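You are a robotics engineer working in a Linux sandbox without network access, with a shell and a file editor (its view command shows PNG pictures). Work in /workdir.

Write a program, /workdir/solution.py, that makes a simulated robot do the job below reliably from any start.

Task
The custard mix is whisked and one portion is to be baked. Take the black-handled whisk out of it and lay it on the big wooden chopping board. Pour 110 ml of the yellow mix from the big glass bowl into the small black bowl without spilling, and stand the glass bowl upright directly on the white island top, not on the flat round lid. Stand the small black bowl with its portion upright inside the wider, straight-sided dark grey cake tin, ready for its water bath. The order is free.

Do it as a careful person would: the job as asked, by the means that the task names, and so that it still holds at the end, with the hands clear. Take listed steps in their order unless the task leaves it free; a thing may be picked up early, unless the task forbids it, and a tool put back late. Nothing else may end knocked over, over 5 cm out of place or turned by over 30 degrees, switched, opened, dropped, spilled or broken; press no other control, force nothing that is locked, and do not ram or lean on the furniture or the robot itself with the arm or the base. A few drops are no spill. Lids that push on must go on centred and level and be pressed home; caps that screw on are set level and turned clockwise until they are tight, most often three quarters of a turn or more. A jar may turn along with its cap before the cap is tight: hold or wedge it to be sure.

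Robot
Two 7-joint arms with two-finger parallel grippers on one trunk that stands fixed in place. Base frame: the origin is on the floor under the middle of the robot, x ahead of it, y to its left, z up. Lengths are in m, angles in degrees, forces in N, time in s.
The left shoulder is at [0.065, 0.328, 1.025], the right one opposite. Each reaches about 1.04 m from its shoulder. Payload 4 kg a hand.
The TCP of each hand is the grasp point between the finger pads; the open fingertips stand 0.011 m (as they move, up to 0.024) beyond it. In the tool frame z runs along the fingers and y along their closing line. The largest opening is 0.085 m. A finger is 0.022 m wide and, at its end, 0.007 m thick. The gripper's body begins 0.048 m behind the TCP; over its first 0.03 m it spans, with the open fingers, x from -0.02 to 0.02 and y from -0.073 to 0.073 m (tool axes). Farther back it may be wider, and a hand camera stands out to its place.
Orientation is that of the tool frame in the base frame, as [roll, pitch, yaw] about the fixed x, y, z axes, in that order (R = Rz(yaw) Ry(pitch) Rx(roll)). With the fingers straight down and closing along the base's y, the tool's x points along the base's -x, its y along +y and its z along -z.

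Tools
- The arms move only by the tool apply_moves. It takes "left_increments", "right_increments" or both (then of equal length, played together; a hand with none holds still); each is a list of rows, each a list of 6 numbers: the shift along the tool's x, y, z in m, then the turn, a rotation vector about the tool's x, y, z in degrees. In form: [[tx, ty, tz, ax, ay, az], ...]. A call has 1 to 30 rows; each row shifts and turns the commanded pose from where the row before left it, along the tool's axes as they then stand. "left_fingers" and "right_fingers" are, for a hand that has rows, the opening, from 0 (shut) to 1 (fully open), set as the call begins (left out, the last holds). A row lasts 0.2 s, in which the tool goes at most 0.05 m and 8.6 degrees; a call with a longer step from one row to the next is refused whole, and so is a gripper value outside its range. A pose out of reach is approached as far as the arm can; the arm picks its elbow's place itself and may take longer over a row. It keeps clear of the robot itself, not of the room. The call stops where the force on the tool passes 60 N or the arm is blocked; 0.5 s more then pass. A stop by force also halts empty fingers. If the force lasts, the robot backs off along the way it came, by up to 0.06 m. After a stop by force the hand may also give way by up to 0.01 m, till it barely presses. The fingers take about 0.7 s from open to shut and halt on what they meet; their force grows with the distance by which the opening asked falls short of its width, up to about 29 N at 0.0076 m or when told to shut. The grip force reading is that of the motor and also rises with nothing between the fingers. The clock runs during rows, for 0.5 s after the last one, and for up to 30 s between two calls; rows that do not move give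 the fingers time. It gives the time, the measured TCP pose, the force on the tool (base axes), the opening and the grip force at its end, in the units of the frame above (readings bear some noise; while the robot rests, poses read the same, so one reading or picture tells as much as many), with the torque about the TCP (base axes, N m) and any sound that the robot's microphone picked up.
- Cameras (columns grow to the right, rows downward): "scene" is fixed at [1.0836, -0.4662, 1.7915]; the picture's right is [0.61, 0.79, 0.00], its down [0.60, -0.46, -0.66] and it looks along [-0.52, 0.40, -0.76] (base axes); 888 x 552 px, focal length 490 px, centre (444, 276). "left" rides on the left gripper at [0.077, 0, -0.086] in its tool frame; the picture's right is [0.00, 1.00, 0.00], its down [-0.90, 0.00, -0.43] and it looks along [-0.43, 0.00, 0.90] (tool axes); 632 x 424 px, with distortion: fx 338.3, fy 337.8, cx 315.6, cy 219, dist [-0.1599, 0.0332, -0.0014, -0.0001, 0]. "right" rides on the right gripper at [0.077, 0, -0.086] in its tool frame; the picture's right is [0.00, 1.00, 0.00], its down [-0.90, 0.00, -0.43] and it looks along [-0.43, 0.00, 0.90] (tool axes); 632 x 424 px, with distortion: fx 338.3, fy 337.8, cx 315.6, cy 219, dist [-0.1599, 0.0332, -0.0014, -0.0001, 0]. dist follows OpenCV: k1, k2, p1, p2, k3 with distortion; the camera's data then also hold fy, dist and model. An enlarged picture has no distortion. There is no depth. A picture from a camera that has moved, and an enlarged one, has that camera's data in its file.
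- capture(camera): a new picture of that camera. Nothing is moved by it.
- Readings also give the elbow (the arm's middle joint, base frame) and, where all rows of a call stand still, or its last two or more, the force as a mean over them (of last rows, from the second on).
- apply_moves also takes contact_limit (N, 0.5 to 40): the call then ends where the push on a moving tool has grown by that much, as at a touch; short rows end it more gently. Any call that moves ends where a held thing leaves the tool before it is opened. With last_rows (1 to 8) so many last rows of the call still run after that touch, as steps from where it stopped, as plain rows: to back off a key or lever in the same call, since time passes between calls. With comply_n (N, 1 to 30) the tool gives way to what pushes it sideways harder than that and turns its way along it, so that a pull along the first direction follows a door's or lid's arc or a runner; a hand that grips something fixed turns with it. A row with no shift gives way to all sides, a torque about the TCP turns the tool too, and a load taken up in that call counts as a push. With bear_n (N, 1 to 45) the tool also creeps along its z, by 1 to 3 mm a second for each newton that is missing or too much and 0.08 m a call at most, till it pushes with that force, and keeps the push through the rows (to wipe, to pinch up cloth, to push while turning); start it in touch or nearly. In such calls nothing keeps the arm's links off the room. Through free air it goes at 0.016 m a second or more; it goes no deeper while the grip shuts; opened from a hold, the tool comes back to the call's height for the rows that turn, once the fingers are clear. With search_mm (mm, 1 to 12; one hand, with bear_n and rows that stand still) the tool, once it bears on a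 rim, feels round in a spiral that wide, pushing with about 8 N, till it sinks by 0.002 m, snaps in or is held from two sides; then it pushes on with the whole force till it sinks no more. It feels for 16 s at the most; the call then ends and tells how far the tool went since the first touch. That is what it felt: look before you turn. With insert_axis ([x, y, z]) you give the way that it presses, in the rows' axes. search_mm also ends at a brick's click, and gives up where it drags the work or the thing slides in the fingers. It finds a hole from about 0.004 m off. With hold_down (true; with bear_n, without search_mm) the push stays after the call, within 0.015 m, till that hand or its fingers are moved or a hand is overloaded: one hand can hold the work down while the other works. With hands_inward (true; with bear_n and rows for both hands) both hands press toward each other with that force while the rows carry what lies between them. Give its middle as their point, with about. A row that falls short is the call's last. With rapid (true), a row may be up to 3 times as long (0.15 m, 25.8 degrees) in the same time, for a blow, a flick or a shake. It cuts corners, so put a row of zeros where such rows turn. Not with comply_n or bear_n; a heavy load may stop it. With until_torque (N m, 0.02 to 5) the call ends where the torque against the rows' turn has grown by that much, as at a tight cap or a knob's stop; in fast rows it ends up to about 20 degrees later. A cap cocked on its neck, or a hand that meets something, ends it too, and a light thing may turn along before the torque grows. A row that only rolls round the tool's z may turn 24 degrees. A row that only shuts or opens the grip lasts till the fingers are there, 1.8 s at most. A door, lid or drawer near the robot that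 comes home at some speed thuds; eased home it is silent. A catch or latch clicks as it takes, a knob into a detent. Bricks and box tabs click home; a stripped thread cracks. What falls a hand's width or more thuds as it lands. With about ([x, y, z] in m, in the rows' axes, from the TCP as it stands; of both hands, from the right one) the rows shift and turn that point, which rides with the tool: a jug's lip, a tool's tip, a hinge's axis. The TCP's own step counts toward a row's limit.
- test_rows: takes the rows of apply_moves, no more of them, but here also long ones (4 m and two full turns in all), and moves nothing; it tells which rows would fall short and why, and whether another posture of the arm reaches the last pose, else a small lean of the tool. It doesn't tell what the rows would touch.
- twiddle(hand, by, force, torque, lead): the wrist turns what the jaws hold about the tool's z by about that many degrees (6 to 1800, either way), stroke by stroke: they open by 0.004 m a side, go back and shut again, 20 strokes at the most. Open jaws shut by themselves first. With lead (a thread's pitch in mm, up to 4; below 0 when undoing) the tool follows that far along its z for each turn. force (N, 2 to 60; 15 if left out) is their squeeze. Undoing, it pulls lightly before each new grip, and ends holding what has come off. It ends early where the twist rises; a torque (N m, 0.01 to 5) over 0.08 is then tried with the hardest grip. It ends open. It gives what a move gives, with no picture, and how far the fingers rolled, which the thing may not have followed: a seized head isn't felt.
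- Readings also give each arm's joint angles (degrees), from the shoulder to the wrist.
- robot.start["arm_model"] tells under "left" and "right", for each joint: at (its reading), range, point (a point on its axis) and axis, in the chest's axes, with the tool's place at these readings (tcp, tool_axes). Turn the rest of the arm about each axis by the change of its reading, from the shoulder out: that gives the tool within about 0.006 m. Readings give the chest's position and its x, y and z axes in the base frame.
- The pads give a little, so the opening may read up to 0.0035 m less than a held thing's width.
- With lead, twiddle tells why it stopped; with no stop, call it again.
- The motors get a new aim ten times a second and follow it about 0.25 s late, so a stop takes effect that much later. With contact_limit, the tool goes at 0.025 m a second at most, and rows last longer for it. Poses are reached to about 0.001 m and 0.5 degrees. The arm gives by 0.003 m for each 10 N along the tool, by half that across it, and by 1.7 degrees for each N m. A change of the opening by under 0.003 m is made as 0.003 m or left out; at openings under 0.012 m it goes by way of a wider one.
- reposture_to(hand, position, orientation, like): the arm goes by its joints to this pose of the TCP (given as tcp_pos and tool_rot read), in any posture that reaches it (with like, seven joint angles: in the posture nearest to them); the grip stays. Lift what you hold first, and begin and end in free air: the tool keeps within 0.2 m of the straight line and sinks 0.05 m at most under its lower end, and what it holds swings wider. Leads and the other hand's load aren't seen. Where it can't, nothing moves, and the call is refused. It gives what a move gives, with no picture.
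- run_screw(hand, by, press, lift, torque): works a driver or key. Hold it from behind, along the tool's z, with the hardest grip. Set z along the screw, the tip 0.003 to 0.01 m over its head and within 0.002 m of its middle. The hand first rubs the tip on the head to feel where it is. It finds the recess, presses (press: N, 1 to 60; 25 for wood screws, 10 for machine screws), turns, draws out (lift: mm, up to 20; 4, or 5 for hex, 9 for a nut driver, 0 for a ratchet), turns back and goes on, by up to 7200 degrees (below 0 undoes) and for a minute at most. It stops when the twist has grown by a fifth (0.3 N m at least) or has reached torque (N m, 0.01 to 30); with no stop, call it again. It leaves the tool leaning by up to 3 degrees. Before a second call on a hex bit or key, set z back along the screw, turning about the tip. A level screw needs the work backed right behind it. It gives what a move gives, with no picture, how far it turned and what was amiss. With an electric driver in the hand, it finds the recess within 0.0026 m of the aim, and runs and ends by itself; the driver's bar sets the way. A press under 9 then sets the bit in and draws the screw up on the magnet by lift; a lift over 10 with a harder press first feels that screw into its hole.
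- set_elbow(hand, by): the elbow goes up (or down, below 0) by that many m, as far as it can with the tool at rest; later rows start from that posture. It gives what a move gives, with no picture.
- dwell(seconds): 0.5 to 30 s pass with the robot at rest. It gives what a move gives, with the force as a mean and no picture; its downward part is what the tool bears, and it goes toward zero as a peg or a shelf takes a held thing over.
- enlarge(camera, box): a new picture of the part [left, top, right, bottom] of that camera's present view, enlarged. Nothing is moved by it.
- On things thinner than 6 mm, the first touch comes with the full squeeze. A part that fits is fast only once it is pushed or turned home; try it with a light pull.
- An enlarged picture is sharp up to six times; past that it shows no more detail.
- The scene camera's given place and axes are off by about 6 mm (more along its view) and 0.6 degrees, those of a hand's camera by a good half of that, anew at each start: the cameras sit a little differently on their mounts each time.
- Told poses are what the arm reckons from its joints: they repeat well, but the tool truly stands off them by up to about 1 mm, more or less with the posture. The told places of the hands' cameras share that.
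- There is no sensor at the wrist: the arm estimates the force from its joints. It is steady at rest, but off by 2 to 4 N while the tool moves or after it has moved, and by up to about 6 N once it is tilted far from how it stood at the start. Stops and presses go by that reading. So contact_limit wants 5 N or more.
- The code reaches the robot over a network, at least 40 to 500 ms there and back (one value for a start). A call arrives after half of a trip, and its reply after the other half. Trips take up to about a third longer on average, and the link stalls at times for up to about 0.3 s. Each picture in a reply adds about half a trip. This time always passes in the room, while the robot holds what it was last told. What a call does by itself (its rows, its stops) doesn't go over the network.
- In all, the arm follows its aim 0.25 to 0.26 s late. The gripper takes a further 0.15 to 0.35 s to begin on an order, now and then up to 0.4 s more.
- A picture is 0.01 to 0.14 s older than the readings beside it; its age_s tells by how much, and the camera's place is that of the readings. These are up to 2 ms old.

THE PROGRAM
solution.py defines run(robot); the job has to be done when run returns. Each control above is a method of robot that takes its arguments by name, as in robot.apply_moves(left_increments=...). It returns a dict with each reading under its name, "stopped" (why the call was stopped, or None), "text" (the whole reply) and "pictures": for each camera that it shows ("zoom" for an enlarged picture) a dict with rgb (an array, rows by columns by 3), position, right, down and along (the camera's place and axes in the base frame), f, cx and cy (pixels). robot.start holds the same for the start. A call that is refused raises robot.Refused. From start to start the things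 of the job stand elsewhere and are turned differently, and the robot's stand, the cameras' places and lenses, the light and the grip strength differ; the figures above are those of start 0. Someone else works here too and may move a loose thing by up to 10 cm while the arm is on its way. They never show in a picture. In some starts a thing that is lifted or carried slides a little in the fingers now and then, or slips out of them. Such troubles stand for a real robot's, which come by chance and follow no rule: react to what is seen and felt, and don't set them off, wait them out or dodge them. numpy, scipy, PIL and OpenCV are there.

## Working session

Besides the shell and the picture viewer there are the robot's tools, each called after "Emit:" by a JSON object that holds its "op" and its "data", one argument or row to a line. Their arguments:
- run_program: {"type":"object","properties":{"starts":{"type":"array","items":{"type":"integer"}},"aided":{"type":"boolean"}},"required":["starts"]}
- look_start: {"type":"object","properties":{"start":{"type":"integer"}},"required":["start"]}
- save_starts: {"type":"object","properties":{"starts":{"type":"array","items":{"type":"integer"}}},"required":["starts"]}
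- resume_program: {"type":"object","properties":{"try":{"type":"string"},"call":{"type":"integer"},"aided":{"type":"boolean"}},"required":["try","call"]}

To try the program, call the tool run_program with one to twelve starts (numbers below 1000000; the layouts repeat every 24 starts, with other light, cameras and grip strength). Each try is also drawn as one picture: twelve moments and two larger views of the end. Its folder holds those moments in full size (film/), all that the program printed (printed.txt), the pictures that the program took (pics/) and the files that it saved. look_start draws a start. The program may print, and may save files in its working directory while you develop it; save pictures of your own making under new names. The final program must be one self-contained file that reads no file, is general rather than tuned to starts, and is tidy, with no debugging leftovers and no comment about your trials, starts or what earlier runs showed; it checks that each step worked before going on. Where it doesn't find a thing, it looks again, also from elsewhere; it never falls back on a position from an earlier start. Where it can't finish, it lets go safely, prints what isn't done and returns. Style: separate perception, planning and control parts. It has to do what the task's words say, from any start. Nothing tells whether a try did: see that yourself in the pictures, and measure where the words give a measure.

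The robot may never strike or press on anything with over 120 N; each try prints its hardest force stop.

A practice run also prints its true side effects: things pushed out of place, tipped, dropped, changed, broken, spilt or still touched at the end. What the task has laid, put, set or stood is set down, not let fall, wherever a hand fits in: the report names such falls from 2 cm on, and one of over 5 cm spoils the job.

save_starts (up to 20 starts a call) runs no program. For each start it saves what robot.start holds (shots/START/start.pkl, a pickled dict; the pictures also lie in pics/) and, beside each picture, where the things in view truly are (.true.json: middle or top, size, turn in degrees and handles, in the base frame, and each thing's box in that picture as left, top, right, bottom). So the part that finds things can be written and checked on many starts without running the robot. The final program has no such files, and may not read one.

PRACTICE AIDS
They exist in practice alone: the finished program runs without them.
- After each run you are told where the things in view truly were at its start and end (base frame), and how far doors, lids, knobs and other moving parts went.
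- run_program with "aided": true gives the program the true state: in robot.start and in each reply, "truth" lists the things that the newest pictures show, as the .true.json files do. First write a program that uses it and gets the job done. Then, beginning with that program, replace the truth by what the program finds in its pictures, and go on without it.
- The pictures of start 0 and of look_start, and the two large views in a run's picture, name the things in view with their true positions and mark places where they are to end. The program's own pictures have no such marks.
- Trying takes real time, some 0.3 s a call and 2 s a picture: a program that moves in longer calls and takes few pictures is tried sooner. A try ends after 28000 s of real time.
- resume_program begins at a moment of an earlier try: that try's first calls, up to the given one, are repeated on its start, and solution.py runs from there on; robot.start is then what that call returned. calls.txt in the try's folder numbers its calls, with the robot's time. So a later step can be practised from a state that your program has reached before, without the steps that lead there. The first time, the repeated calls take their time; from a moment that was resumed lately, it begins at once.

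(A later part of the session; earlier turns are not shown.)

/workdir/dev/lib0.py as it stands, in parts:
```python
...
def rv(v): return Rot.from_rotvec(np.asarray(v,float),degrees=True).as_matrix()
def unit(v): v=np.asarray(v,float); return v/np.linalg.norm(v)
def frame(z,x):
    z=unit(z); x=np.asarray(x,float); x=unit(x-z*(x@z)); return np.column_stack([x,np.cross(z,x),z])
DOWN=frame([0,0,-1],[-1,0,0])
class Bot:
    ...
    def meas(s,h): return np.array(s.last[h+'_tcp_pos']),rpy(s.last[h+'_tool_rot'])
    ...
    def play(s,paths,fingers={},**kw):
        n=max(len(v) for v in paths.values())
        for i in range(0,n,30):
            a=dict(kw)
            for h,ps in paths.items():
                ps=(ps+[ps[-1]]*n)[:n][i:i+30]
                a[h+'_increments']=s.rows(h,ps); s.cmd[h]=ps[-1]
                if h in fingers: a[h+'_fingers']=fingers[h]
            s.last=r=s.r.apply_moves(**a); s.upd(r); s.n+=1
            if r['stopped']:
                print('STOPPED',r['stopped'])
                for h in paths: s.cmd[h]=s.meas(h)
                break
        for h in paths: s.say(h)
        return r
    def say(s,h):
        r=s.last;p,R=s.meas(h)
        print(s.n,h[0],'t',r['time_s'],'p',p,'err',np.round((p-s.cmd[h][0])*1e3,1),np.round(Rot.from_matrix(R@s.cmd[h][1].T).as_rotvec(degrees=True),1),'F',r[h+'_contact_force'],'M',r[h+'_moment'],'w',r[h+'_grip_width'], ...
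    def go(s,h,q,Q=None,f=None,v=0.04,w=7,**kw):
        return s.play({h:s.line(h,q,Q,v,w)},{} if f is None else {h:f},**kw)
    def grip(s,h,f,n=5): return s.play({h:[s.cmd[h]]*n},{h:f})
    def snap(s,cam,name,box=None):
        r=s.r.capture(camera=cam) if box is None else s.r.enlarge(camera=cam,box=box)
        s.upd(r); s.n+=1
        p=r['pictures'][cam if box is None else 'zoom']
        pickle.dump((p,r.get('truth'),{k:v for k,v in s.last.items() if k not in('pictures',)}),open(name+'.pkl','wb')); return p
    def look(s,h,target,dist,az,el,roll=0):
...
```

Emit:
{"op": "run_program", "data": {
  "starts": [0],
  "aided": true
}}

```text
start 0: the program ran to its end; ended at 18 s after 15 calls; force stops 0; side effects: none; picture: runs/002_start0/film.png
truly, at the start (base frame, m): whisk middle [0.572, 0.028, 0.999], turned 11.0 degrees; big chopping board top [0.612, -0.322, 0.959], turned 90.0 degrees; glass mixing bowl middle [0.647, 0.038, 0.96], turned 90.0 degrees; black bowl middle [0.466, 0.264, 0.945], turned -165.0 degrees; island top [0.83, 0.02, 0.91], turned 90.0 degrees; cake tin top [0.74, 0.31, 0.914], turned 90.0 degrees; bowl lid middle [0.632, 0.036, 0.915], turned 90.0 degrees; chopping board middle [0.612, -0.322, 0.935], turned 89.0 degrees
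truly, at the end (base frame, m): whisk middle [0.572, 0.028, 0.999], turned 11.0 degrees; big chopping board top [0.612, -0.322, 0.959], turned 90.0 degrees; glass mixing bowl middle [0.647, 0.038, 0.96], turned 90.0 degrees; black bowl middle [0.466, 0.264, 0.945], turned -165.0 degrees; island top [0.83, 0.02, 0.91], turned 90.0 degrees; cake tin top [0.74, 0.31, 0.914], turned 90.0 degrees; chopping board middle [0.612, -0.322, 0.935], turned 89.0 degrees; bowl lid middle [0.632, 0.036, 0.915], turned 90.0 degrees; sieve middle [0.675, 0.531, 0.932], turned -153.0 degrees
 0.2641, 1.0856]
left_tool_rot: [180.0, -23.7, 179.9]
left_contact_force: [0.9, -0.6, -2.1]
left_moment: [0.05, 0.32, 0.01]
left_grip_width: 0.0852
left_grip_force: 0.2
left_joint angles: [161.4, -44.8, 120.2, 54.7, 26.1, 117.8, 149.7]
left_elbow: [0.342, 0.409, 1.3269]
right_tcp_pos: [0.3624, -0.1005, 1.1911]
right_tool_rot: [-179.9, 0.1, -179.9]
right_contact_force: [-0.1, 0.5, -0.7]
right_moment: [-0.17, 0.16, 0.1]
right_grip_width: 0.0852
right_grip_force: 0.1
right_joint angles: [35.8, 9.8, -1.7, 69.0, 0.4, 101.2, 142.7]
right_elbow: [0.121, -0.293, 1.4391]
left joints allow a turn about the tool's z of: [20.0, -340.0]
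chest position: [-0.0002, -0.0001, 1.0247]
chest axes: [[1.0, -0.0001, 0.0001], [0.0001, 1.0, 0.0], [-0.0001, 0.0, 1.0]]
[]
4 l t 4.2 p [0.4232 0.264  1.0811] err [-1.3  0.  -0.7] [ 0.2 -0.2 -0.2] F [-0.1, -1.0, 0.4] M [0.26, 0.02, 0.06] w 0.0852 0.1 J [123.9, -11.0, 103.7, 96.9, 12.8, 76.4, 158.0]
6 l t 7.0 p [0.3497 0.3503 1.2003] err [-0.3  0.3  0.3] [-0.2 -0.4  0.1] F [0.8, 0.4, 0.3] M [0.01, 0.1, 0.0] w 0.0852 0.0 J [87.3, -18.1, 65.0, 82.2, 16.9, 104.6, 161.0]
7 r t 8.6 p [ 0.4663 -0.0554  1.1877] err [-205.4  -93.4    7.5] [  0.6 -16.4  -0.4] F [-0.4, 0.3, -1.2] M [-0.2, 0.05, 0.15] w 0.0852 0.0 J [29.9, 33.1, -3.9, 35.1, -2.6, 117.4, 145.4]
10 r t 11.4 p [ 0.3366 -0.0937  1.1521] err [-201.   -91.9  -30.6] [  0.6 -16.6  -0.2] F [-0.3, 0.5, -1.5] M [0.0, -0.04, 0.05] w 0.0852 0.0 J [40.1, -7.4, -13.3, 99.2, 17.2, 70.0, 143.4]
12 r t 15.0 p [ 0.4039 -0.1636  1.1707] err [-203.3  -92.2  -12. ] [  0.8 -16.2  -0.3] F [-0.7, 0.5, -0.4] M [-0.08, 0.08, -0.05] w 0.0852 0.1 J [135.3, -39.0, 52.2, 94.9, 48.7, 94.6, 175.4]
2.91 times; it has an f, cx and cy of its own
time_s: 17.6
left_tcp_pos: [0.3498, 0.3503, 1.2004]
left_tool_rot: [179.9, 0.0, -179.9]
left_contact_force: [0.4, -0.1, 0.8]
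left_mean force: [0.4, -0.07, 0.79]
left_moment: [0.13, 0.05, -0.1]
left_grip_width: 0.0852
left_grip_force: 0.0
left_joint angles: [87.8, -17.8, 65.7, 82.0, 16.8, 104.9, 161.2]
left_elbow: [0.064, 0.4531, 1.4271]
right_tcp_pos: [0.4037, -0.1638, 1.171]
right_tool_rot: [-164.4, 15.4, -106.9]
right_contact_force: [-0.7, 0.4, -0.5]
right_mean force: [-0.63, 0.46, -0.46]
right_moment: [-0.06, 0.09, -0.04]
right_grip_width: 0.0852
right_grip_force: 0.1
right_joint angles: [135.1, -38.9, 52.2, 94.9, 48.7, 94.6, 175.4]
right_elbow: [0.25, -0.508, 1.355]
chest position: [-0.0001, -0.0001, 1.0247]
chest axes: [[1.0, 0.0, 0.0], [0.0, 1.0, 0.0], [0.0, 0.0, 1.0]]
```

```bash
cd /workdir; ls -R runs/002_start0 | head -70; cat runs/002_start0/calls.txt | cut -c1-300; head -c 1500 runs/002_start0/printed.txt
```

```text
runs/002_start0:
calls.txt
film
film.png
g_55bz.pkl
g_55z.pkl
g_top.pkl
g_topz.pkl
k_60z.pkl
k_top.pkl
k_topz.pkl
pics
printed.txt
solution.py

runs/002_start0/film:
00_0s.png
01_0s.png
02_7s.png
03_7s.png
04_7s.png
05_7s.png
06_15s.png
07_15s.png
08_15s.png
09_15s.png
10_18s.png
11_18s.png

runs/002_start0/pics:
000_left.json
000_left.png
000_right.json
000_right.png
000_scene.json
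000_scene.png
002_left.json
002_left.png
003_zoom.json
003_zoom.png
005_zoom.json
005_zoom.png
009_right.json
009_right.png
010_zoom.json
010_zoom.png
012_zoom.json
012_zoom.png
015_zoom.json
015_zoom.png
016_zoom.json
016_zoom.png
1 1.9 s apply_moves
2 2.2 s capture
3 2.5 s enlarge
4 4.2 s apply_moves
5 4.5 s enlarge
6 7.0 s apply_moves
7 8.6 s apply_moves
8 8.8 s capture
9 9.2 s enlarge
10 11.4 s apply_moves
11 11.6 s enlarge
12 15.0 s apply_moves
13 15.3 s enlarge
14 15.7 s enlarge
15 17.6 s dwell
[{'name': 'whisk', 'centre': [0.572, 0.028, 0.999], 'size': [0.29, 0.066, 0.062], 'yaw': 11.0, 'tilt': 29, 'foot_top_z': [0.901, 1.097], 'handles': [[0.495, 0.013, 1.042]]}, {'name': 'big chopping board', 'top': [0.612, -0.322, 0.959], 'size': [0.36, 0.26], 'yaw': 90.0}, {'name': 'glass mixing bowl', 'centre': [0.647, 0.038, 0.96], 'size': [0.233, 0.233, 0.093], 'yaw': 90.0, 'tilt': 0, 'foot_top_z': [0.913, 1.006]}, {'name': 'black bowl', 'centre': [0.466, 0.264, 0.945], 'size': [0.128, 0.122, 0.071], 'yaw': -165.0, 'tilt': 0, 'foot_top_z': [0.91, 0.981]}, {'name': 'island', 'top': [0.83, 0.02, 0.91], 'size': [1.38, 0.84], 'yaw': 90.0}, {'name': 'cake tin', 'top': [0.74, 0.31, 0.914], 'size': [0.146, 0.146], 'yaw': 90.0}, {'name': 'bowl lid', 'centre': [0.632, 0.036, 0.915], 'size': [0.268, 0.268, 0.01], 'yaw': 90.0, 'tilt': 0, 'foot_top_z': [0.91, 0.92]}, {'name': 'chopping board', 'centre': [0.612, -0.322, 0.935], 'size': [0.404, 0.304, 0.05], 'yaw': 89.0, 'tilt': 0, 'foot_top_z': [0.91, 0.96]}]
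['Refused', 'start']
1 l t 1.9 p [0.4939 0.2641 1.0856] err [0.4 0.1 0.4] [ 0.   0.2 -0.1] F [0.9, -0.6, -2.1] M [0.05, 0.32, 0.01] w 0.0852 0.2 J [161.4, -44.8, 120.2, 54.7, 26.1, 117.8, 149.7]
time_s: 1.9
left_tcp_pos: [0.4939, 0.2641, 1.0856]
left_tool_rot: [180.0, -23.7, 179.9]
left_contact_force: [0.9, -0.6, -2.1]
left_moment: [0.05, 0.32, 0.01]
left_grip_width: 0.0852
left_grip_force: 0.2
left_joint angles: [161.4, -44.8, 120.2, 54.7, 26.1, 117.8, 149.7]
left_elbow: [0.342, 0.
```

```bash
cd /workdir; cat > dev/mont.py <<'E'
import sys,cv2,numpy as np
# mont.py out cols height files...
out,cols,H=sys.argv[1],int(sys.argv[2]),int(sys.argv[3])
ims=[cv2.imread(f) for f in sys.argv[4:]]
ims=[cv2.resize(i,(int(i.shape[1]*H/i.shape[0]),H),interpolation=cv2.INTER_AREA) for i in ims]
W=max(i.shape[1] for i in ims)
ims=[np.pad(i,((0,0),(0,W-i.shape[1]),(0,0))) for i in ims]
while len(ims)%cols: ims.append(np.zeros_like(ims[0]))
cv2.imwrite(out,np.vstack([np.hstack(ims[k:k+cols]) for k in range(0,len(ims),cols)]))
E
P=runs/002_start0/pics; python3 -c "
import cv2,glob
for f in sorted(glob.glob('$P/*zoom.png')): print(f,cv2.imread(f).shape,open(f[:-3]+'json').read())"; python3 dev/mont.py dev/m.png 2 520 $P/003_zoom.png $P/005_zoom.png $P/016_zoom.png $P/015_zoom.png
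```

```text
runs/002_start0/pics/003_zoom.png (421, 632, 3) {"position": [0.4573, 0.2638, 1.1949], "right": [0.0017, 1.0, 0.0013], "down": [0.9994, -0.0018, 0.0349], "along": [0.0349, 0.0013, -0.9994], "f": 687.9, "cx": 317.2, "cy": 207.9, "age_s": 0.034}
runs/002_start0/pics/005_zoom.png (421, 632, 3) {"position": [0.3405, 0.2644, 1.1611], "right": [0.0032, 1.0, 0.0031], "down": [0.8648, -0.0044, 0.502], "along": [0.502, 0.0011, -0.8648], "f": 687.9, "cx": 317.2, "cy": 207.9, "age_s": 0.041}
runs/002_start0/pics/010_zoom.png (421, 632, 3) {"position": [0.4004, -0.0572, 1.2841], "right": [0.0046, 0.9999, 0.0134], "down": [0.9487, -0.0086, 0.3163], "along": [0.3163, 0.0112, -0.9485], "f": 426.9, "cx": 316.7, "cy": 215.7, "age_s": 0.04}
runs/002_start0/pics/012_zoom.png (421, 632, 3) {"position": [0.2355, -0.126, 1.1983], "right": [-0.3261, 0.9415, -0.0848], "down": [0.577, 0.2692, 0.7711], "along": [0.7488, 0.2025, -0.631], "f": 426.9, "cx": 316.7, "cy": 215.7, "age_s": 0.05}
runs/002_start0/pics/015_zoom.png (421, 632, 3) {"position": [0.3537, -0.2502, 1.2313], "right": [-0.9005, 0.3494, -0.2588], "down": [0.111, 0.7602, 0.6401], "along": [0.4205, 0.5478, -0.7233], "f": 426.9, "cx": 316.7, "cy": 215.7, "age_s": 0.027}
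runs/002_start0/pics/016_zoom.png (552, 888, 3) {"position": [1.0836, -0.4662, 1.7915], "right": [0.6145, 0.789, 0.0], "down": [0.5957, -0.4639, -0.6557], "along": [-0.5173, 0.4029, -0.755], "f": 1424.3, "cx": 107.0, "cy": 278.9, "age_s": 0.093}
```

View /workdir/dev/m.png

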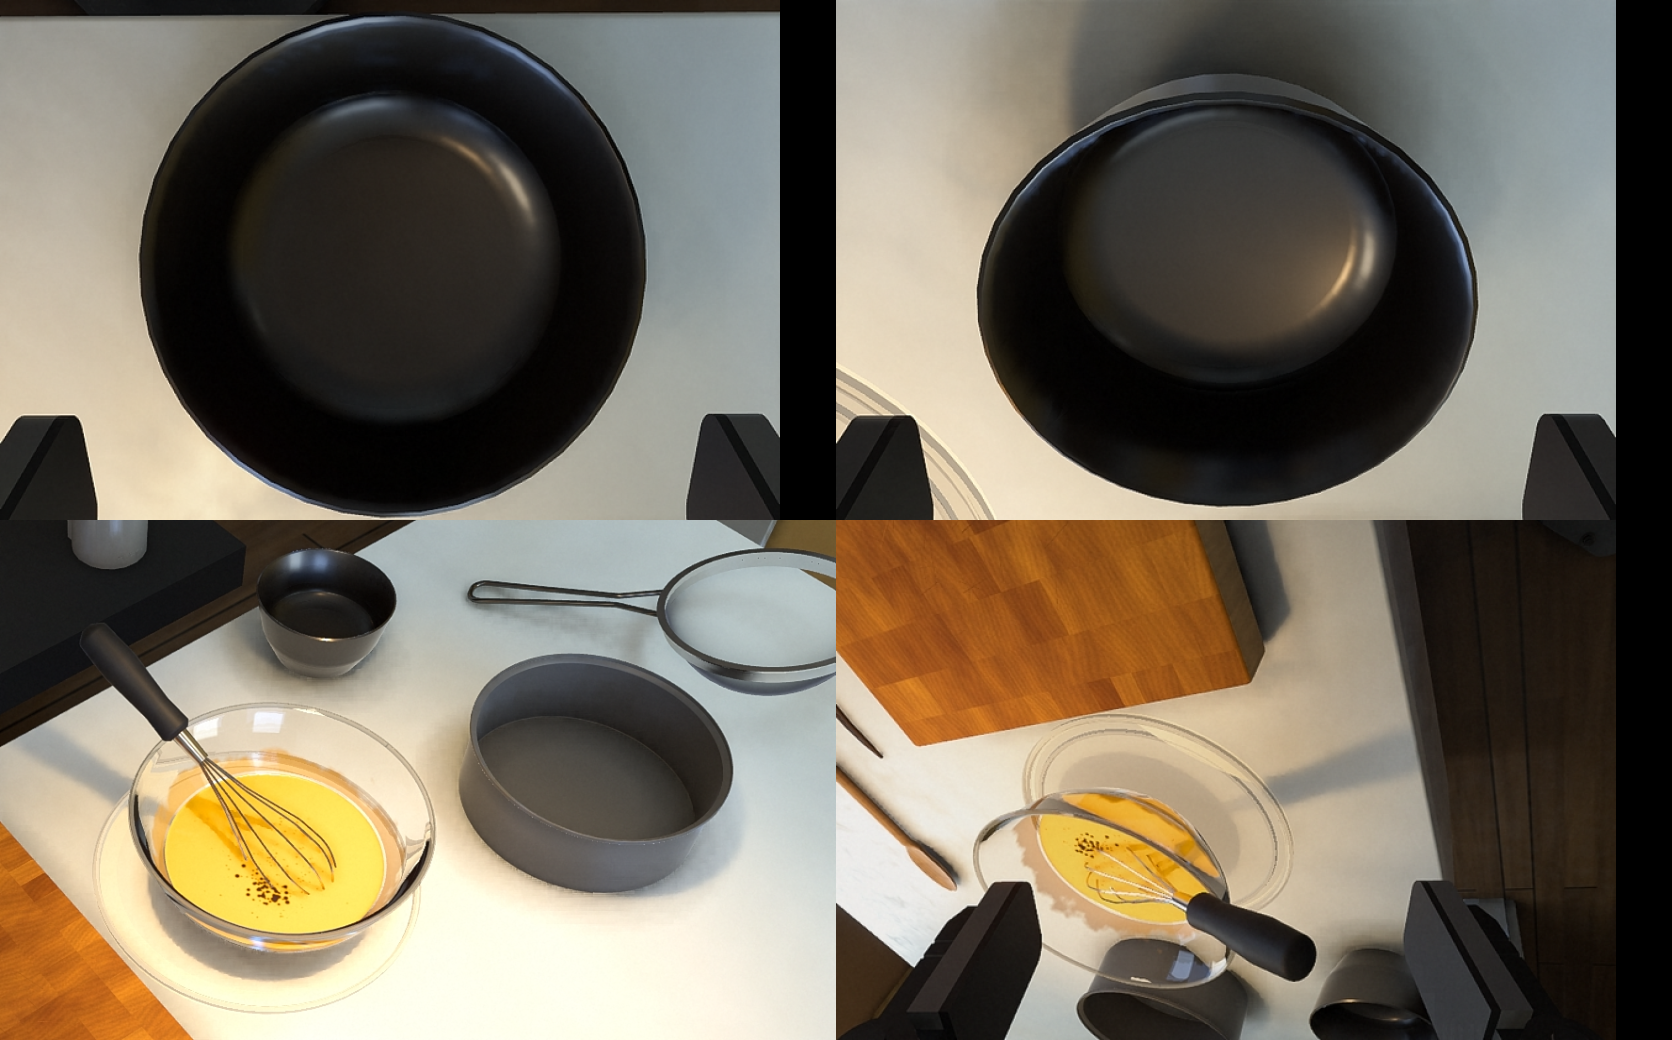

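```bash
cd /workdir; cat > dev/kin.py <<'E'
class Kin:
    def __init__(s,start,h):
        m=start['arm_model'][h]; c=np.array(start['chest position'])
        s.at=np.radians(m['at']); s.lim=np.radians(m['range']); s.pt=np.array(m['point'])+c
        s.ax=np.array([unit(a) for a in m['axis']]); s.p0=np.array(m['tcp'])+c
        s.R0=Rot.from_matrix(np.array(m['tool_axes']).T).as_matrix()
    def fk(s,q):
        R=np.eye(3);t=np.zeros(3);P=[];A=[]
        Qs=Rot.from_rotvec(s.ax*(q-s.at)[:,None]).as_matrix()
        for i in range(7):
            P.append(R@s.pt[i]+t);A.append(R@s.ax[i])
            t=t+R@(s.pt[i]-Qs[i]@s.pt[i]);R=R@Qs[i]
        return R@s.p0+t,R@s.R0,np.array(P),np.array(A)
    def ik(s,p,R,q,it=80):
        q=np.array(q,float); mid=s.lim.mean(1); half=(s.lim[:,1]-s.lim[:,0])/2
        for k in range(it):
            x,X,P,A=s.fk(q)
            e=np.r_[p-x,0.3*Rot.from_matrix(R@X.T).as_rotvec()]
            J=np.vstack([np.cross(A,x-P).T,0.3*A.T])
            Ji=J.T@np.linalg.inv(J@J.T+1e-4*np.eye(6))
            u=(q-mid)/half
            g=-0.25*u**9 if k<it-10 else 0*u
            dq=Ji@e+(np.eye(7)-Ji@J)@g
            dq*=min(1,0.3/max(1e-9,abs(dq).max()))
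            q=np.clip(q+dq,s.lim[:,0],s.lim[:,1])
            if abs(dq).max()<1e-3: break
        x,X,P,A=s.fk(q)
        e=np.linalg.norm(np.r_[p-x,0.3*Rot.from_matrix(R@X.T).as_rotvec()])
        return q,e,np.degrees(np.minimum(q-s.lim[:,0],s.lim[:,1]-q)).min()
E
cat > dev/t1.py <<'E'
exec(open('dev/lib0.py').read());exec(open('dev/kin.py').read())
s=pickle.load(open('shots/0/start.pkl','rb'))
K=Kin(s,'left')
x,X,P,A=K.fk(np.radians([161.4, -44.8, 120.2, 54.7, 26.1, 117.8, 149.7]));print(x,Rot.from_matrix(X).as_euler('xyz',degrees=True),P[3])
print(np.linalg.norm(P[3]-P[1]),np.linalg.norm(P[5]-P[3]),np.linalg.norm(x-P[5]))
g=np.array([.647,.038,1.006])
for h in('left','right'):
  K=Kin(s,h)
  for az in range(90,300,20):
    r=np.array([np.cos(np.radians(az)),np.sin(np.radians(az)),0]);t=np.cross([0,0,1],r)
    z=-np.array([0,0,1])*np.cos(.4)-r*np.sin(.4)
    o=[]
    for sg in(1,-1):
        q,e,m=K.ik(g+r*.11-[0,0,.015],frame(z,sg*t),K.at);o.append((round(e,3),round(m),np.degrees(q).round().astype(int).tolist()))
    print(h,az,o)
E
python3 dev/t1.py
```

```text
[0.49380075 0.264371   1.08548518] [ 179.97134702  -23.64954378 -179.9570648 ] [0.34202572 0.40902319 1.32713433]
0.42091964845856444 0.31437330544061853 0.3095000153097714
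left 90 [(np.float64(0.0), 18, [157, -65, 90, 61, 51, 87, 139]), (np.float64(0.699), 0, [165, -84, 49, 61, 89, 112, 175])]
left 110 [(np.float64(0.0), 25, [150, -56, 96, 80, 47, 70, 113]), (np.float64(0.531), 0, [161, -85, 49, 80, 89, 108, 175])]
left 130 [(np.float64(0.0), 26, [149, -47, 99, 93, 49, 59, 84]), (np.float64(0.369), 0, [160, -81, 54, 93, 89, 104, 175])]
left 150 [(np.float64(0.0), 20, [155, -45, 96, 98, 61, 62, 48]), (np.float64(0.216), 0, [163, -74, 63, 98, 89, 101, 175])]
left 170 [(np.float64(0.0), 8, [167, -48, 95, 96, 70, 75, 17]), (np.float64(0.086), 0, [171, -67, 72, 96, 88, 100, 175])]
left 190 [(np.float64(0.065), 0, [175, -53, 95, 86, 76, 90, -5]), (np.float64(0.065), 0, [175, -56, 91, 86, 79, 94, 174])]
left 210 [(np.float64(0.19), 0, [175, -58, 95, 74, 79, 103, -23]), (np.float64(0.19), 0, [175, -59, 95, 74, 80, 104, 157])]
left 230 [(np.float64(0.292), 0, [175, -62, 98, 61, 80, 112, -36]), (np.float64(0.292), 0, [175, -62, 98, 61, 80, 112, 144])]
left 250 [(np.float64(0.375), 0, [175, -64, 102, 45, 79, 117, -47]), (np.float64(0.375), 0, [175, -64, 102, 45, 79, 117, 133])]
left 270 [(np.float64(0.443), 0, [175, -66, 111, 29, 75, 117, -55]), (np.float64(0.443), 0, [175, -66, 111, 29, 75, 117, 125])]
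left 290 [(np.float64(1.026), 0, [175, -72, 107, 2, 85, 117, 175]), (np.float64(0.497), 0, [175, -68, 120, 13, 71, 117, 119])]
right 90 [(np.float64(0.37), 0, [29, 84, 56, 2, -54, 117, 107]), (np.float64(0.773), 0, [51, 78, -7, 2, 38, 111, 175])]
right 110 [(np.float64(0.211), 0, [39, 77, 60, 2, -46, 117, 143]), (np.float64(0.23), 0, [38, 63, 118, 2, -108, 109, -41])]
right 130 [(np.float64(0.081), 0, [52, 74, -4, 2, 31, 117, 175]), (np.float64(0.048), 0, [50, 71, 46, 2, -22, 115, -3])]
right 150 [(np.float64(0.0), 7, [32, 58, -64, 48, 73, 99, 168]), (np.float64(0.0), 39, [59, 47, 21, 50, 7, 78, 13])]
right 170 [(np.float64(0.003), 0, [17, 59, -84, 70, 82, 97, 175]), (np.float64(0.0), 57, [58, 36, 17, 72, 10, 60, 31])]
right 190 [(np.float64(0.084), 0, [5, 66, -101, 83, 90, 99, 175]), (np.float64(0.0), 60, [51, 28, 13, 85, 7, 48, 56])]
right 210 [(np.float64(0.203), 0, [-4, 71, -110, 88, 91, 98, 175]), (np.float64(0.0), 55, [39, 25, 9, 90, -5, 43, 91])]
right 230 [(np.float64(0.35), 0, [-9, 78, -119, 85, 91, 100, 175]), (np.float64(0.0), 54, [20, 27, -6, 86, -10, 46, 121])]
right 250 [(np.float64(0.511), 0, [-9, 83, -126, 74, 92, 104, 175]), (np.float64(0.0), 41, [-3, 38, -36, 74, 6, 57, 134])]
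right 270 [(np.float64(0.683), 0, [-4, 82, -128, 54, 92, 108, 175]), (np.float64(0.0), 33, [-9, 58, -67, 54, 33, 79, 142])]
right 290 [(np.float64(0.0), 14, [14, 63, 7, 17, -29, 103, 3]), (np.float64(0.0), 3, [7, 69, -75, 15, 47, 104, 172])]
```

```bash
cd /workdir; python3 - <<'E'
import re
s=open('dev/lib0.py').read()
s=s.replace("""                break
        for h in paths: s.say(h)""","""                break
            for h in paths:
                if np.linalg.norm(s.meas(h)[0]-s.cmd[h][0])>0.015:
                    print('SHORT',s.extra(r)); s.say(h); s.cmd[h]=s.meas(h)
        if s.extra(r): print('   >>',s.extra(r))
        for h in paths: s.say(h)""")
s=s.replace("""    def say(s,h):""","""    def extra(s,r): return [l for l in r['text'].split('\\n') if not l.startswith(('left_','right_','time_s','chest','left joints allow','right joints allow'))]
    def tr(s,*names):
        for n in names:
            t=s.truth.get(n); print('   truth',n,t and {k:v for k,v in t.items() if k not in('name','size','box')})
    def say(s,h):""")
open('dev/lib0.py','w').write(s)
E
cat > dev/e2.py <<'E'
def run(robot):
    b=Bot(robot); T=b.truth
    k=np.array(T['black bowl']['centre']); g=np.array(T['glass mixing bowl']['centre'])
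    w=T['whisk']; hp=np.array(w['handles'][0]); ax=unit(np.array(w['centre'])-hp)
    print(ax)
    ah=unit([ax[0],ax[1],0])
    R=frame([0,0,-1],-ah)
    b.go('right',hp+[0,0,.1],R)
    b.snap('right','w_pre')
    b.go('right',hp+[0,0,-.002],R,v=.025)
    b.grip('right',0.0)
    b.snap('right','w_held'); b.tr('whisk')
    R2=rv(np.cross(ah,[0,0,1])*20)@R
    b.go('right',hp+[0,0,.06],R2,v=.012,w=4)
    b.snap('scene','w_up',[420,180,700,370]); b.tr('whisk','glass mixing bowl')
    b.grip('right',0.0,15)
    R3=rv(np.cross(ah,[0,0,1])*33)@R
    b.go('right',hp+[0,0,.08],R3,v=.012,w=4)
    B=np.array(T['big chopping board_top']['top'])
    R4=rv([0,0,-50])@R3; a4=rv([0,0,-50])@ah
    q=B-a4*0.088
    b.go('right',[q[0],q[1],hp[2]+.08],R4,v=.03)
    b.snap('right','w_over'); b.tr('whisk')
    b.go('right',q+[0,0,.04],R4,v=.03)
    b.go('right',q+[0,0,.005],R4,v=.005,contact_limit=6)
    b.snap('scene','w_down',[200,250,520,500]); b.tr('whisk')
    b.grip('right',0.6)
    p,R=b.cmd['right']; b.go('right',p-R[:,2]*.1,R)
    b.snap('scene','w_rel',[200,250,520,500]); b.tr('whisk')
    b.go('right',[.35,-.15,1.2],DOWN,f=1)
    for i,(az,el,d) in enumerate([(215,60,.33),(215,40,.33),(205,20,.33),(200,8,.33)]):
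        b.go('right',*b.look('right',g,d,az,el)); b.snap('right',f'g{i}',[160,110,470,320])
    b.go('right',[.35,-.15,1.2],DOWN,f=1)
    for i,(az,el,d) in enumerate([(180,60,.22),(180,45,.22)]):
        b.go('left',*b.look('left',k,d,az,el)); b.snap('left',f'k{i}',[160,110,470,320])
    b.go('left',[.35,.3,1.2],DOWN,f=1)
    b.go('right',*b.look('right',k+[0,0,.15],.3,255,20))
    b.go('right',*b.look('right',k,.3,250,10)); b.snap('right','k_side',[220,150,410,280])
    b.go('right',*b.look('right',k+[0,0,.15],.3,255,20))
    b.go('right',[.35,-.15,1.2],DOWN,f=1)
E
cat > dev/t2.py <<'E'
exec(open('dev/lib0.py').read());exec(open('dev/kin.py').read())
s=pickle.load(open('shots/0/start.pkl','rb'))
g=np.array([.647,.038,.96]);k=np.array([.466,.264,.945])
for h,t,az,el,d in [('right',g,215,60,.33),('right',g,215,40,.33),('right',g,205,20,.33),('right',g,200,8,.33),('left',k,180,45,.22),('right',k,250,10,.3)]:
    K=Kin(s,h);p,R=Bot.look(None,h,t,d,az,el);q,e,m=K.ik(p,R,K.at);x,X,P,A=K.fk(q);print(p.round(3),R[:,2].round(2),round(e,3),round(m),np.degrees(q).round(),P[5].round(2))
E
python3 dev/t2.py
```

```text
[ 0.58  -0.009  1.166] [ 0.06  0.04 -1.  ] 0.048 0 [ 33.  54. -40.   2.  40. 117. 175.] [ 0.56 -0.01  1.46]
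[ 0.527 -0.046  1.126] [ 0.34  0.24 -0.91] 0.0 31 [-14.  43. -96.  78.  58.  82. 144.] [ 0.42 -0.12  1.41]
[ 0.47  -0.044  1.065] [ 0.63  0.3  -0.71] 0.0 27 [ 33.   3.  -9. 118.  38.  21. 132.] [ 0.27 -0.14  1.29]
[ 0.447 -0.035  1.023] [ 0.78  0.29 -0.55] 0.0 12 [ 43.   9. -13. 133. 111.  33.  45.] [ 0.2  -0.12  1.19]
[0.412 0.264 1.045] [ 0.33 -0.   -0.94] 0.0 28 [108. -29.  63. 117.  43.  68. 121.] [0.31 0.26 1.34]
[0.404 0.094 1.01 ] [ 0.28  0.76 -0.58] 0.0 22 [ 16.  18. -25. 123.  70. -21. 136.] [ 0.32 -0.14  1.19]
```

```bash
cd /workdir; python3 - <<'E'
s=open('dev/e2.py').read()
s=s.replace("[(215,60,.33),(215,40,.33),(205,20,.33),(200,8,.33)]","[(215,50,.33),(210,35,.33),(205,20,.33),(200,9,.33)]")
open('dev/e2.py','w').write(s)
E
cat dev/lib0.py dev/e2.py > solution.py
```

```text
(no output)
```

Emit:
{"op": "run_program", "data": {
  "starts": [0],
  "aided": true
}}

```text
start 0: the program ran to its end; ended at 60 s after 37 calls; force stops 0; side effects: none; picture: runs/003_start0/film.png
truly, at the start (base frame, m): whisk middle [0.572, 0.028, 0.999], turned 11.0 degrees; big chopping board top [0.612, -0.322, 0.959], turned 90.0 degrees; glass mixing bowl middle [0.647, 0.038, 0.96], turned 90.0 degrees; black bowl middle [0.466, 0.264, 0.945], turned -165.0 degrees; island top [0.83, 0.02, 0.91], turned 90.0 degrees; cake tin top [0.74, 0.31, 0.914], turned 90.0 degrees; bowl lid middle [0.632, 0.036, 0.915], turned 90.0 degrees; chopping board middle [0.612, -0.322, 0.935], turned 89.0 degrees
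truly, at the end (base frame, m): whisk middle [0.61, -0.322, 0.983], turned -39.0 degrees; big chopping board top [0.612, -0.322, 0.959], turned 90.0 degrees; glass mixing bowl middle [0.647, 0.038, 0.96], turned 90.0 degrees; black bowl middle [0.466, 0.264, 0.945], turned -165.0 degrees; island top [0.83, 0.02, 0.91], turned 90.0 degrees; cake tin top [0.74, 0.31, 0.914], turned 90.0 degrees; chopping board middle [0.612, -0.322, 0.935], turned 89.0 degrees; bowl lid middle [0.632, 0.036, 0.915], turned 90.0 degrees; sieve middle [0.675, 0.531, 0.932], turned -153.0 degrees
truly, parts that move: kitchen timer dial turns from 0 (shut) to 355 (open) degrees: 0 at the start, 0 to 0 on the way, 0 at the end
0.2 J [45.5, 10.2, 14.9, 100.4, 32.4, 61.6, 96.1]
   truth whisk {'centre': [0.61, -0.322, 0.983], 'yaw': -39.0, 'tilt': 4, 'foot_top_z': [0.942, 1.024], 'handles': [[0.54, -0.265, 0.977]]}
18 r t 28.2 p [ 0.3499 -0.1504  1.2002] err [-0.1 -0.4  0.2] [-0.   0.1  0.4] F [-0.8, -0.8, -0.5] M [0.04, 0.0, 0.08] w 0.0847 0.0 J [40.1, 4.4, 9.7, 73.6, -0.9, 102.1, 149.9]
19 r t 30.5 p [ 0.5526 -0.0283  1.1494] err [0.7 0.3 0.7] [-0.1  0.2  0.2] F [-1.0, -0.4, 0.5] M [0.0, 0.01, 0.16] w 0.0847 0.1 J [17.3, 29.5, -28.2, 53.0, 14.8, 86.0, 175.5]
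21 r t 32.3 p [ 0.5074 -0.0421  1.1119] err [-0.2  0.4 -0.4] [-0.2  0.  -0.1] F [-0.3, 1.1, 0.1] M [-0.15, 0.17, -0.1] w 0.0847 0.0 J [3.9, 13.0, -37.8, 89.7, 16.0, 51.6, 164.2]
23 r t 34.2 p [ 0.4699 -0.0448  1.0661] err [-0.5 -0.4  0.7] [ 0.  -0.   0.1] F [-0.1, 0.4, 0.4] M [-0.12, 0.32, -0.03] w 0.0847 0.0 J [11.9, 3.6, -31.4, 117.1, 41.3, 21.5, 128.9]
25 r t 36.9 p [ 0.4477 -0.0346  1.0257] err [-0.6 -0.3 -0.6] [-0.2  0.1  0.2] F [-2.0, 1.6, 0.6] M [-0.17, 0.06, -0.13] w 0.0847 0.1 J [32.9, 8.6, -23.7, 131.9, 106.9, 32.9, 50.6]
27 r t 41.0 p [ 0.3501 -0.15    1.2002] err [0.1 0.  0.2] [0.3 0.2 0.3] F [-0.6, 1.2, 0.5] M [-0.32, 0.02, 0.1] w 0.0847 0.1 J [22.2, 5.0, -10.4, 73.1, 0.6, 102.0, 147.8]
28 l t 42.8 p [0.4393 0.2635 1.0554] err [-0.2 -0.5 -0.4] [-0.1  0.5  0.2] F [0.4, 1.1, 1.2] M [-0.16, -0.04, -0.04] w 0.0852 0.1 J [127.7, -27.9, 90.2, 97.8, 30.8, 79.9, 138.3]
30 l t 44.5 p [0.4113 0.2645 1.0448] err [-0.4  0.5 -0.3] [ 0.2 -0.1  0.2] F [-1.2, 0.4, 1.5] M [0.12, -0.2, -0.12] w 0.0852 0.0 J [100.5, -22.8, 62.8, 116.7, 36.7, 62.2, 128.8]
32 l t 46.7 p [0.3499 0.3003 1.2003] err [-0.1  0.3  0.3] [-0.1 -0.2 -0.1] F [1.6, 1.4, 1.0] M [-0.16, 0.29, -0.1] w 0.0852 0.1 J [104.4, -22.6, 64.4, 82.0, 21.3, 106.8, 144.8]
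33 r t 50.9 p [0.4235 0.1028 1.1899] err [ 0.6 -0.2 -0.3] [0.1 0.3 0.3] F [-1.1, 2.3, -0.7] M [-0.27, -0.05, -0.11] w 0.0847 0.0 J [-15.0, 40.1, -99.3, 84.5, 42.8, 55.8, 175.9]
34 r t 53.2 p [0.4042 0.0935 1.0101] err [ 0.  -0.7  0.3] [0.1 0.1 0.2] F [-0.8, 0.7, 0.1] M [-0.18, 0.21, -0.25] w 0.0847 0.0 J [-0.3, 22.6, -45.9, 122.6, 60.2, -12.9, 149.4]
36 r t 56.0 p [0.4233 0.1024 1.1903] err [ 0.4 -0.6  0.1] [ 0.  -0.  -0.1] F [-1.8, 2.1, -0.2] M [-0.31, -0.03, -0.27] w 0.0847 0.0 J [-14.1, 42.4, -102.6, 84.8, 48.0, 58.1, 172.2]
37 r t 59.5 p [ 0.3498 -0.1502  1.201 ] err [-0.2 -0.2  1. ] [ 0.   0.4 -0.1] F [-0.5, -0.4, -1.0] M [0.03, 0.01, 0.08] w 0.0847 0.0 J [-25.1, 21.2, -87.5, 71.4, 21.8, 106.6, 124.0]
```

```bash
cd /workdir; R=runs/003_start0; head -24 $R/printed.txt | cut -c1-220; ls $R/pics/*.png; P=$R/pics;  python3 dev/mont.py dev/m.png 3 400 $(ls $P/*zoom.png | tail -10 | sed '2d')
```

```text
[ 0.8607248   0.16767366 -0.4806645 ]
1 r t 1.8 p [0.4945 0.0128 1.1416] err [-0.5 -0.2 -0.4] [-0.3  0.3 -0.1] F [0.2, 0.5, -2.1] M [-0.21, 0.18, 0.18] w 0.0852 0.1 J [36.8, 37.4, -4.0, 35.8, 2.5, 107.2, 151.6]
3 r t 3.9 p [0.4946 0.0127 1.0401] err [-0.4 -0.3  0.1] [-0.1  0.2 -0.1] F [-0.3, -0.1, -1.7] M [0.04, -0.03, 0.13] w 0.0852 0.1 J [36.6, 35.1, -3.1, 58.6, 1.8, 86.6, 151.6]
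4 r t 6.7 p [0.4949 0.0126 1.0396] err [-0.1 -0.4 -0.4] [-0.2  0.3 -0.1] F [-0.6, -0.1, -1.6] M [0.04, 0.04, 0.11] w 0.0295 28.8 J [36.6, 35.1, -3.2, 58.6, 1.8, 86.6, 151.6]
   truth whisk {'centre': [0.572, 0.028, 0.999], 'yaw': 11.0, 'tilt': 29, 'foot_top_z': [0.901, 1.097], 'handles': [[0.494, 0.013, 1.042]]}
6 r t 9.0 p [0.4945 0.0131 1.1019] err [-0.5  0.1 -0.1] [ 0.1  0.3 -0.1] F [-0.5, 1.0, -1.2] M [-0.21, 0.03, 0.04] w 0.0295 29.3 J [42.9, 20.9, -1.6, 73.7, 12.0, 69.1, 143.9]
   truth whisk {'centre': [0.578, 0.029, 1.079], 'yaw': 11.0, 'tilt': 15, 'foot_top_z': [1.01, 1.149], 'handles': [[0.493, 0.013, 1.103]]}
   truth glass mixing bowl {'centre': [0.647, 0.038, 0.96], 'yaw': 90.0, 'tilt': 0, 'foot_top_z': [0.913, 1.006]}
8 r t 13.2 p [0.4946 0.013  1.102 ] err [-0.4  0.   0. ] [ 0.1  0.3 -0.1] F [-0.5, 0.9, -1.1] M [-0.2, 0.02, 0.05] w 0.0295 28.8 J [42.9, 20.9, -1.7, 73.6, 11.9, 69.2, 144.0]
9 r t 14.7 p [0.4951 0.0126 1.122 ] err [ 0.1 -0.4  0. ] [ 0.1  0.  -0.1] F [-0.2, 0.0, -0.8] M [0.0, 0.28, 0.08] w 0.0295 28.3 J [48.8, 13.9, 0.0, 85.5, 23.7, 55.8, 133.0]
10 r t 17.4 p [ 0.5431 -0.267   1.1222] err [-0.5 -0.4  0.2] [ 0.3  0.  -0.1] F [-0.6, -0.8, 0.0] M [0.06, 0.17, 0.16] w 0.0293 28.2 J [38.7, 11.0, 16.7, 89.5, 28.0, 65.9, 109.6]
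   truth whisk {'centre': [0.608, -0.319, 1.093], 'yaw': -39.0, 'tilt': 17, 'foot_top_z': [1.02, 1.167], 'handles': [[0.541, -0.265, 1.119]]}
12 r t 19.6 p [ 0.5428 -0.2668  0.9982] err [-0.8 -0.2 -0.8] [ 0.1 -0.1 -0.1] F [-0.4, -0.4, -0.9] M [-0.03, 0.0, 0.19] w 0.0293 29.0 J [38.5, 17.3, 16.7, 105.7, 34.0, 46.4, 96.4]
STOPPED stopped in row 5 (right hand): the force on the tool changed by as much as was asked; the commanded pose now lies on the row's line, as far along as the tool got
   >> ["stopped in row 5 (right hand): the force on the tool changed by as much as was asked; the commanded pose now lies on the row's line, as far along as the tool got"]
13 r t 21.4 p [ 0.5434 -0.2665  0.9859] err [0. 0. 0.] [0. 0. 0.] F [-1.1, 0.1, 0.1] M [-0.11, 0.03, 0.07] w 0.0293 29.0 J [39.9, 18.5, 18.7, 106.8, 33.9, 44.2, 95.7]
   truth whisk {'centre': [0.612, -0.321, 0.988], 'yaw': -38.0, 'tilt': 5, 'foot_top_z': [0.95, 1.026], 'handles': [[0.542, -0.265, 0.986]]}
15 r t 23.9 p [ 0.5435 -0.2666  0.9859] err [ 0.1 -0.1  0. ] [0. 0. 0.] F [-0.7, -0.2, -0.2] M [-0.1, 0.05, 0.1] w 0.0509 0.1 J [39.8, 18.5, 18.7, 106.8, 33.9, 44.2, 95.7]
16 r t 25.4 p [ 0.5007 -0.2322  1.0702] err [-0.3  0.1  0.4] [ 0.1 -0.1  0.1] F [-1.2, -0.2, -0.2] M [-0.1, 0.13, 0.16] w 0.0509 0.2 J [45.5, 10.2, 14.9, 100.4, 32.4, 61.6, 96.1]
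   truth whisk {'centre': [0.61, -0.322, 0.983], 'yaw': -39.0, 'tilt': 4, 'foot_top_z': [0.942, 1.024], 'handles': [[0.54, -0.265, 0.977]]}
18 r t 28.2 p [ 0.3499 -0.1504  1.2002] err [-0.1 -0.4  0.2] [-0.   0.1  0.4] F [-0.8, -0.8, -0.5] M [0.04, 0.0, 0.08] w 0.0847 0.0 J [40.1, 4.4, 9.7, 73.6, -0.9, 102.1, 149.9]
19 r t 30.5 p [ 0.5526 -0.0283  1.1494] err [0.7 0.3 0.7] [-0.1  0.2  0.2] F [-1.0, -0.4, 0.5] M [0.0, 0.01, 0.16] w 0.0847 0.1 J [17.3, 29.5, -28.2, 53.0, 14.8, 86.0, 175.5]
21 r t 32.3 p [ 0.5074 -0.0421  1.1119] err [-0.2  0.4 -0.4] [-0.2  0.  -0.1] F [-0.3, 1.1, 0.1] M [-0.15, 0.17, -0.1] w 0.0847 0.0 J [3.9, 13.0, -37.8, 89.7, 16.0, 51.6, 164.2]
23 r t 34.2 p [ 0.4699 -0.0448  1.0661] err [-0.5 -0.4  0.7] [ 0.  -0.   0.1] F [-0.1, 0.4, 0.4] M [-0.12, 0.32, -0.03] w 0.0847 0.0 J [11.9, 3.6, -31.4, 117.1, 41.3, 21.5, 128.9]
runs/003_start0/pics/000_left.png
runs/003_start0/pics/000_right.png
runs/003_start0/pics/000_scene.png
runs/003_start0/pics/002_right.png
runs/003_start0/pics/006_right.png
runs/003_start0/pics/008_zoom.png
runs/003_start0/pics/013_right.png
runs/003_start0/pics/017_zoom.png
runs/003_start0/pics/021_zoom.png
runs/003_start0/pics/025_zoom.png
runs/003_start0/pics/027_zoom.png
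runs/003_start0/pics/029_zoom.png
runs/003_start0/pics/032_zoom.png
runs/003_start0/pics/036_zoom.png
runs/003_start0/pics/038_zoom.png
runs/003_start0/pics/043_zoom.png
```

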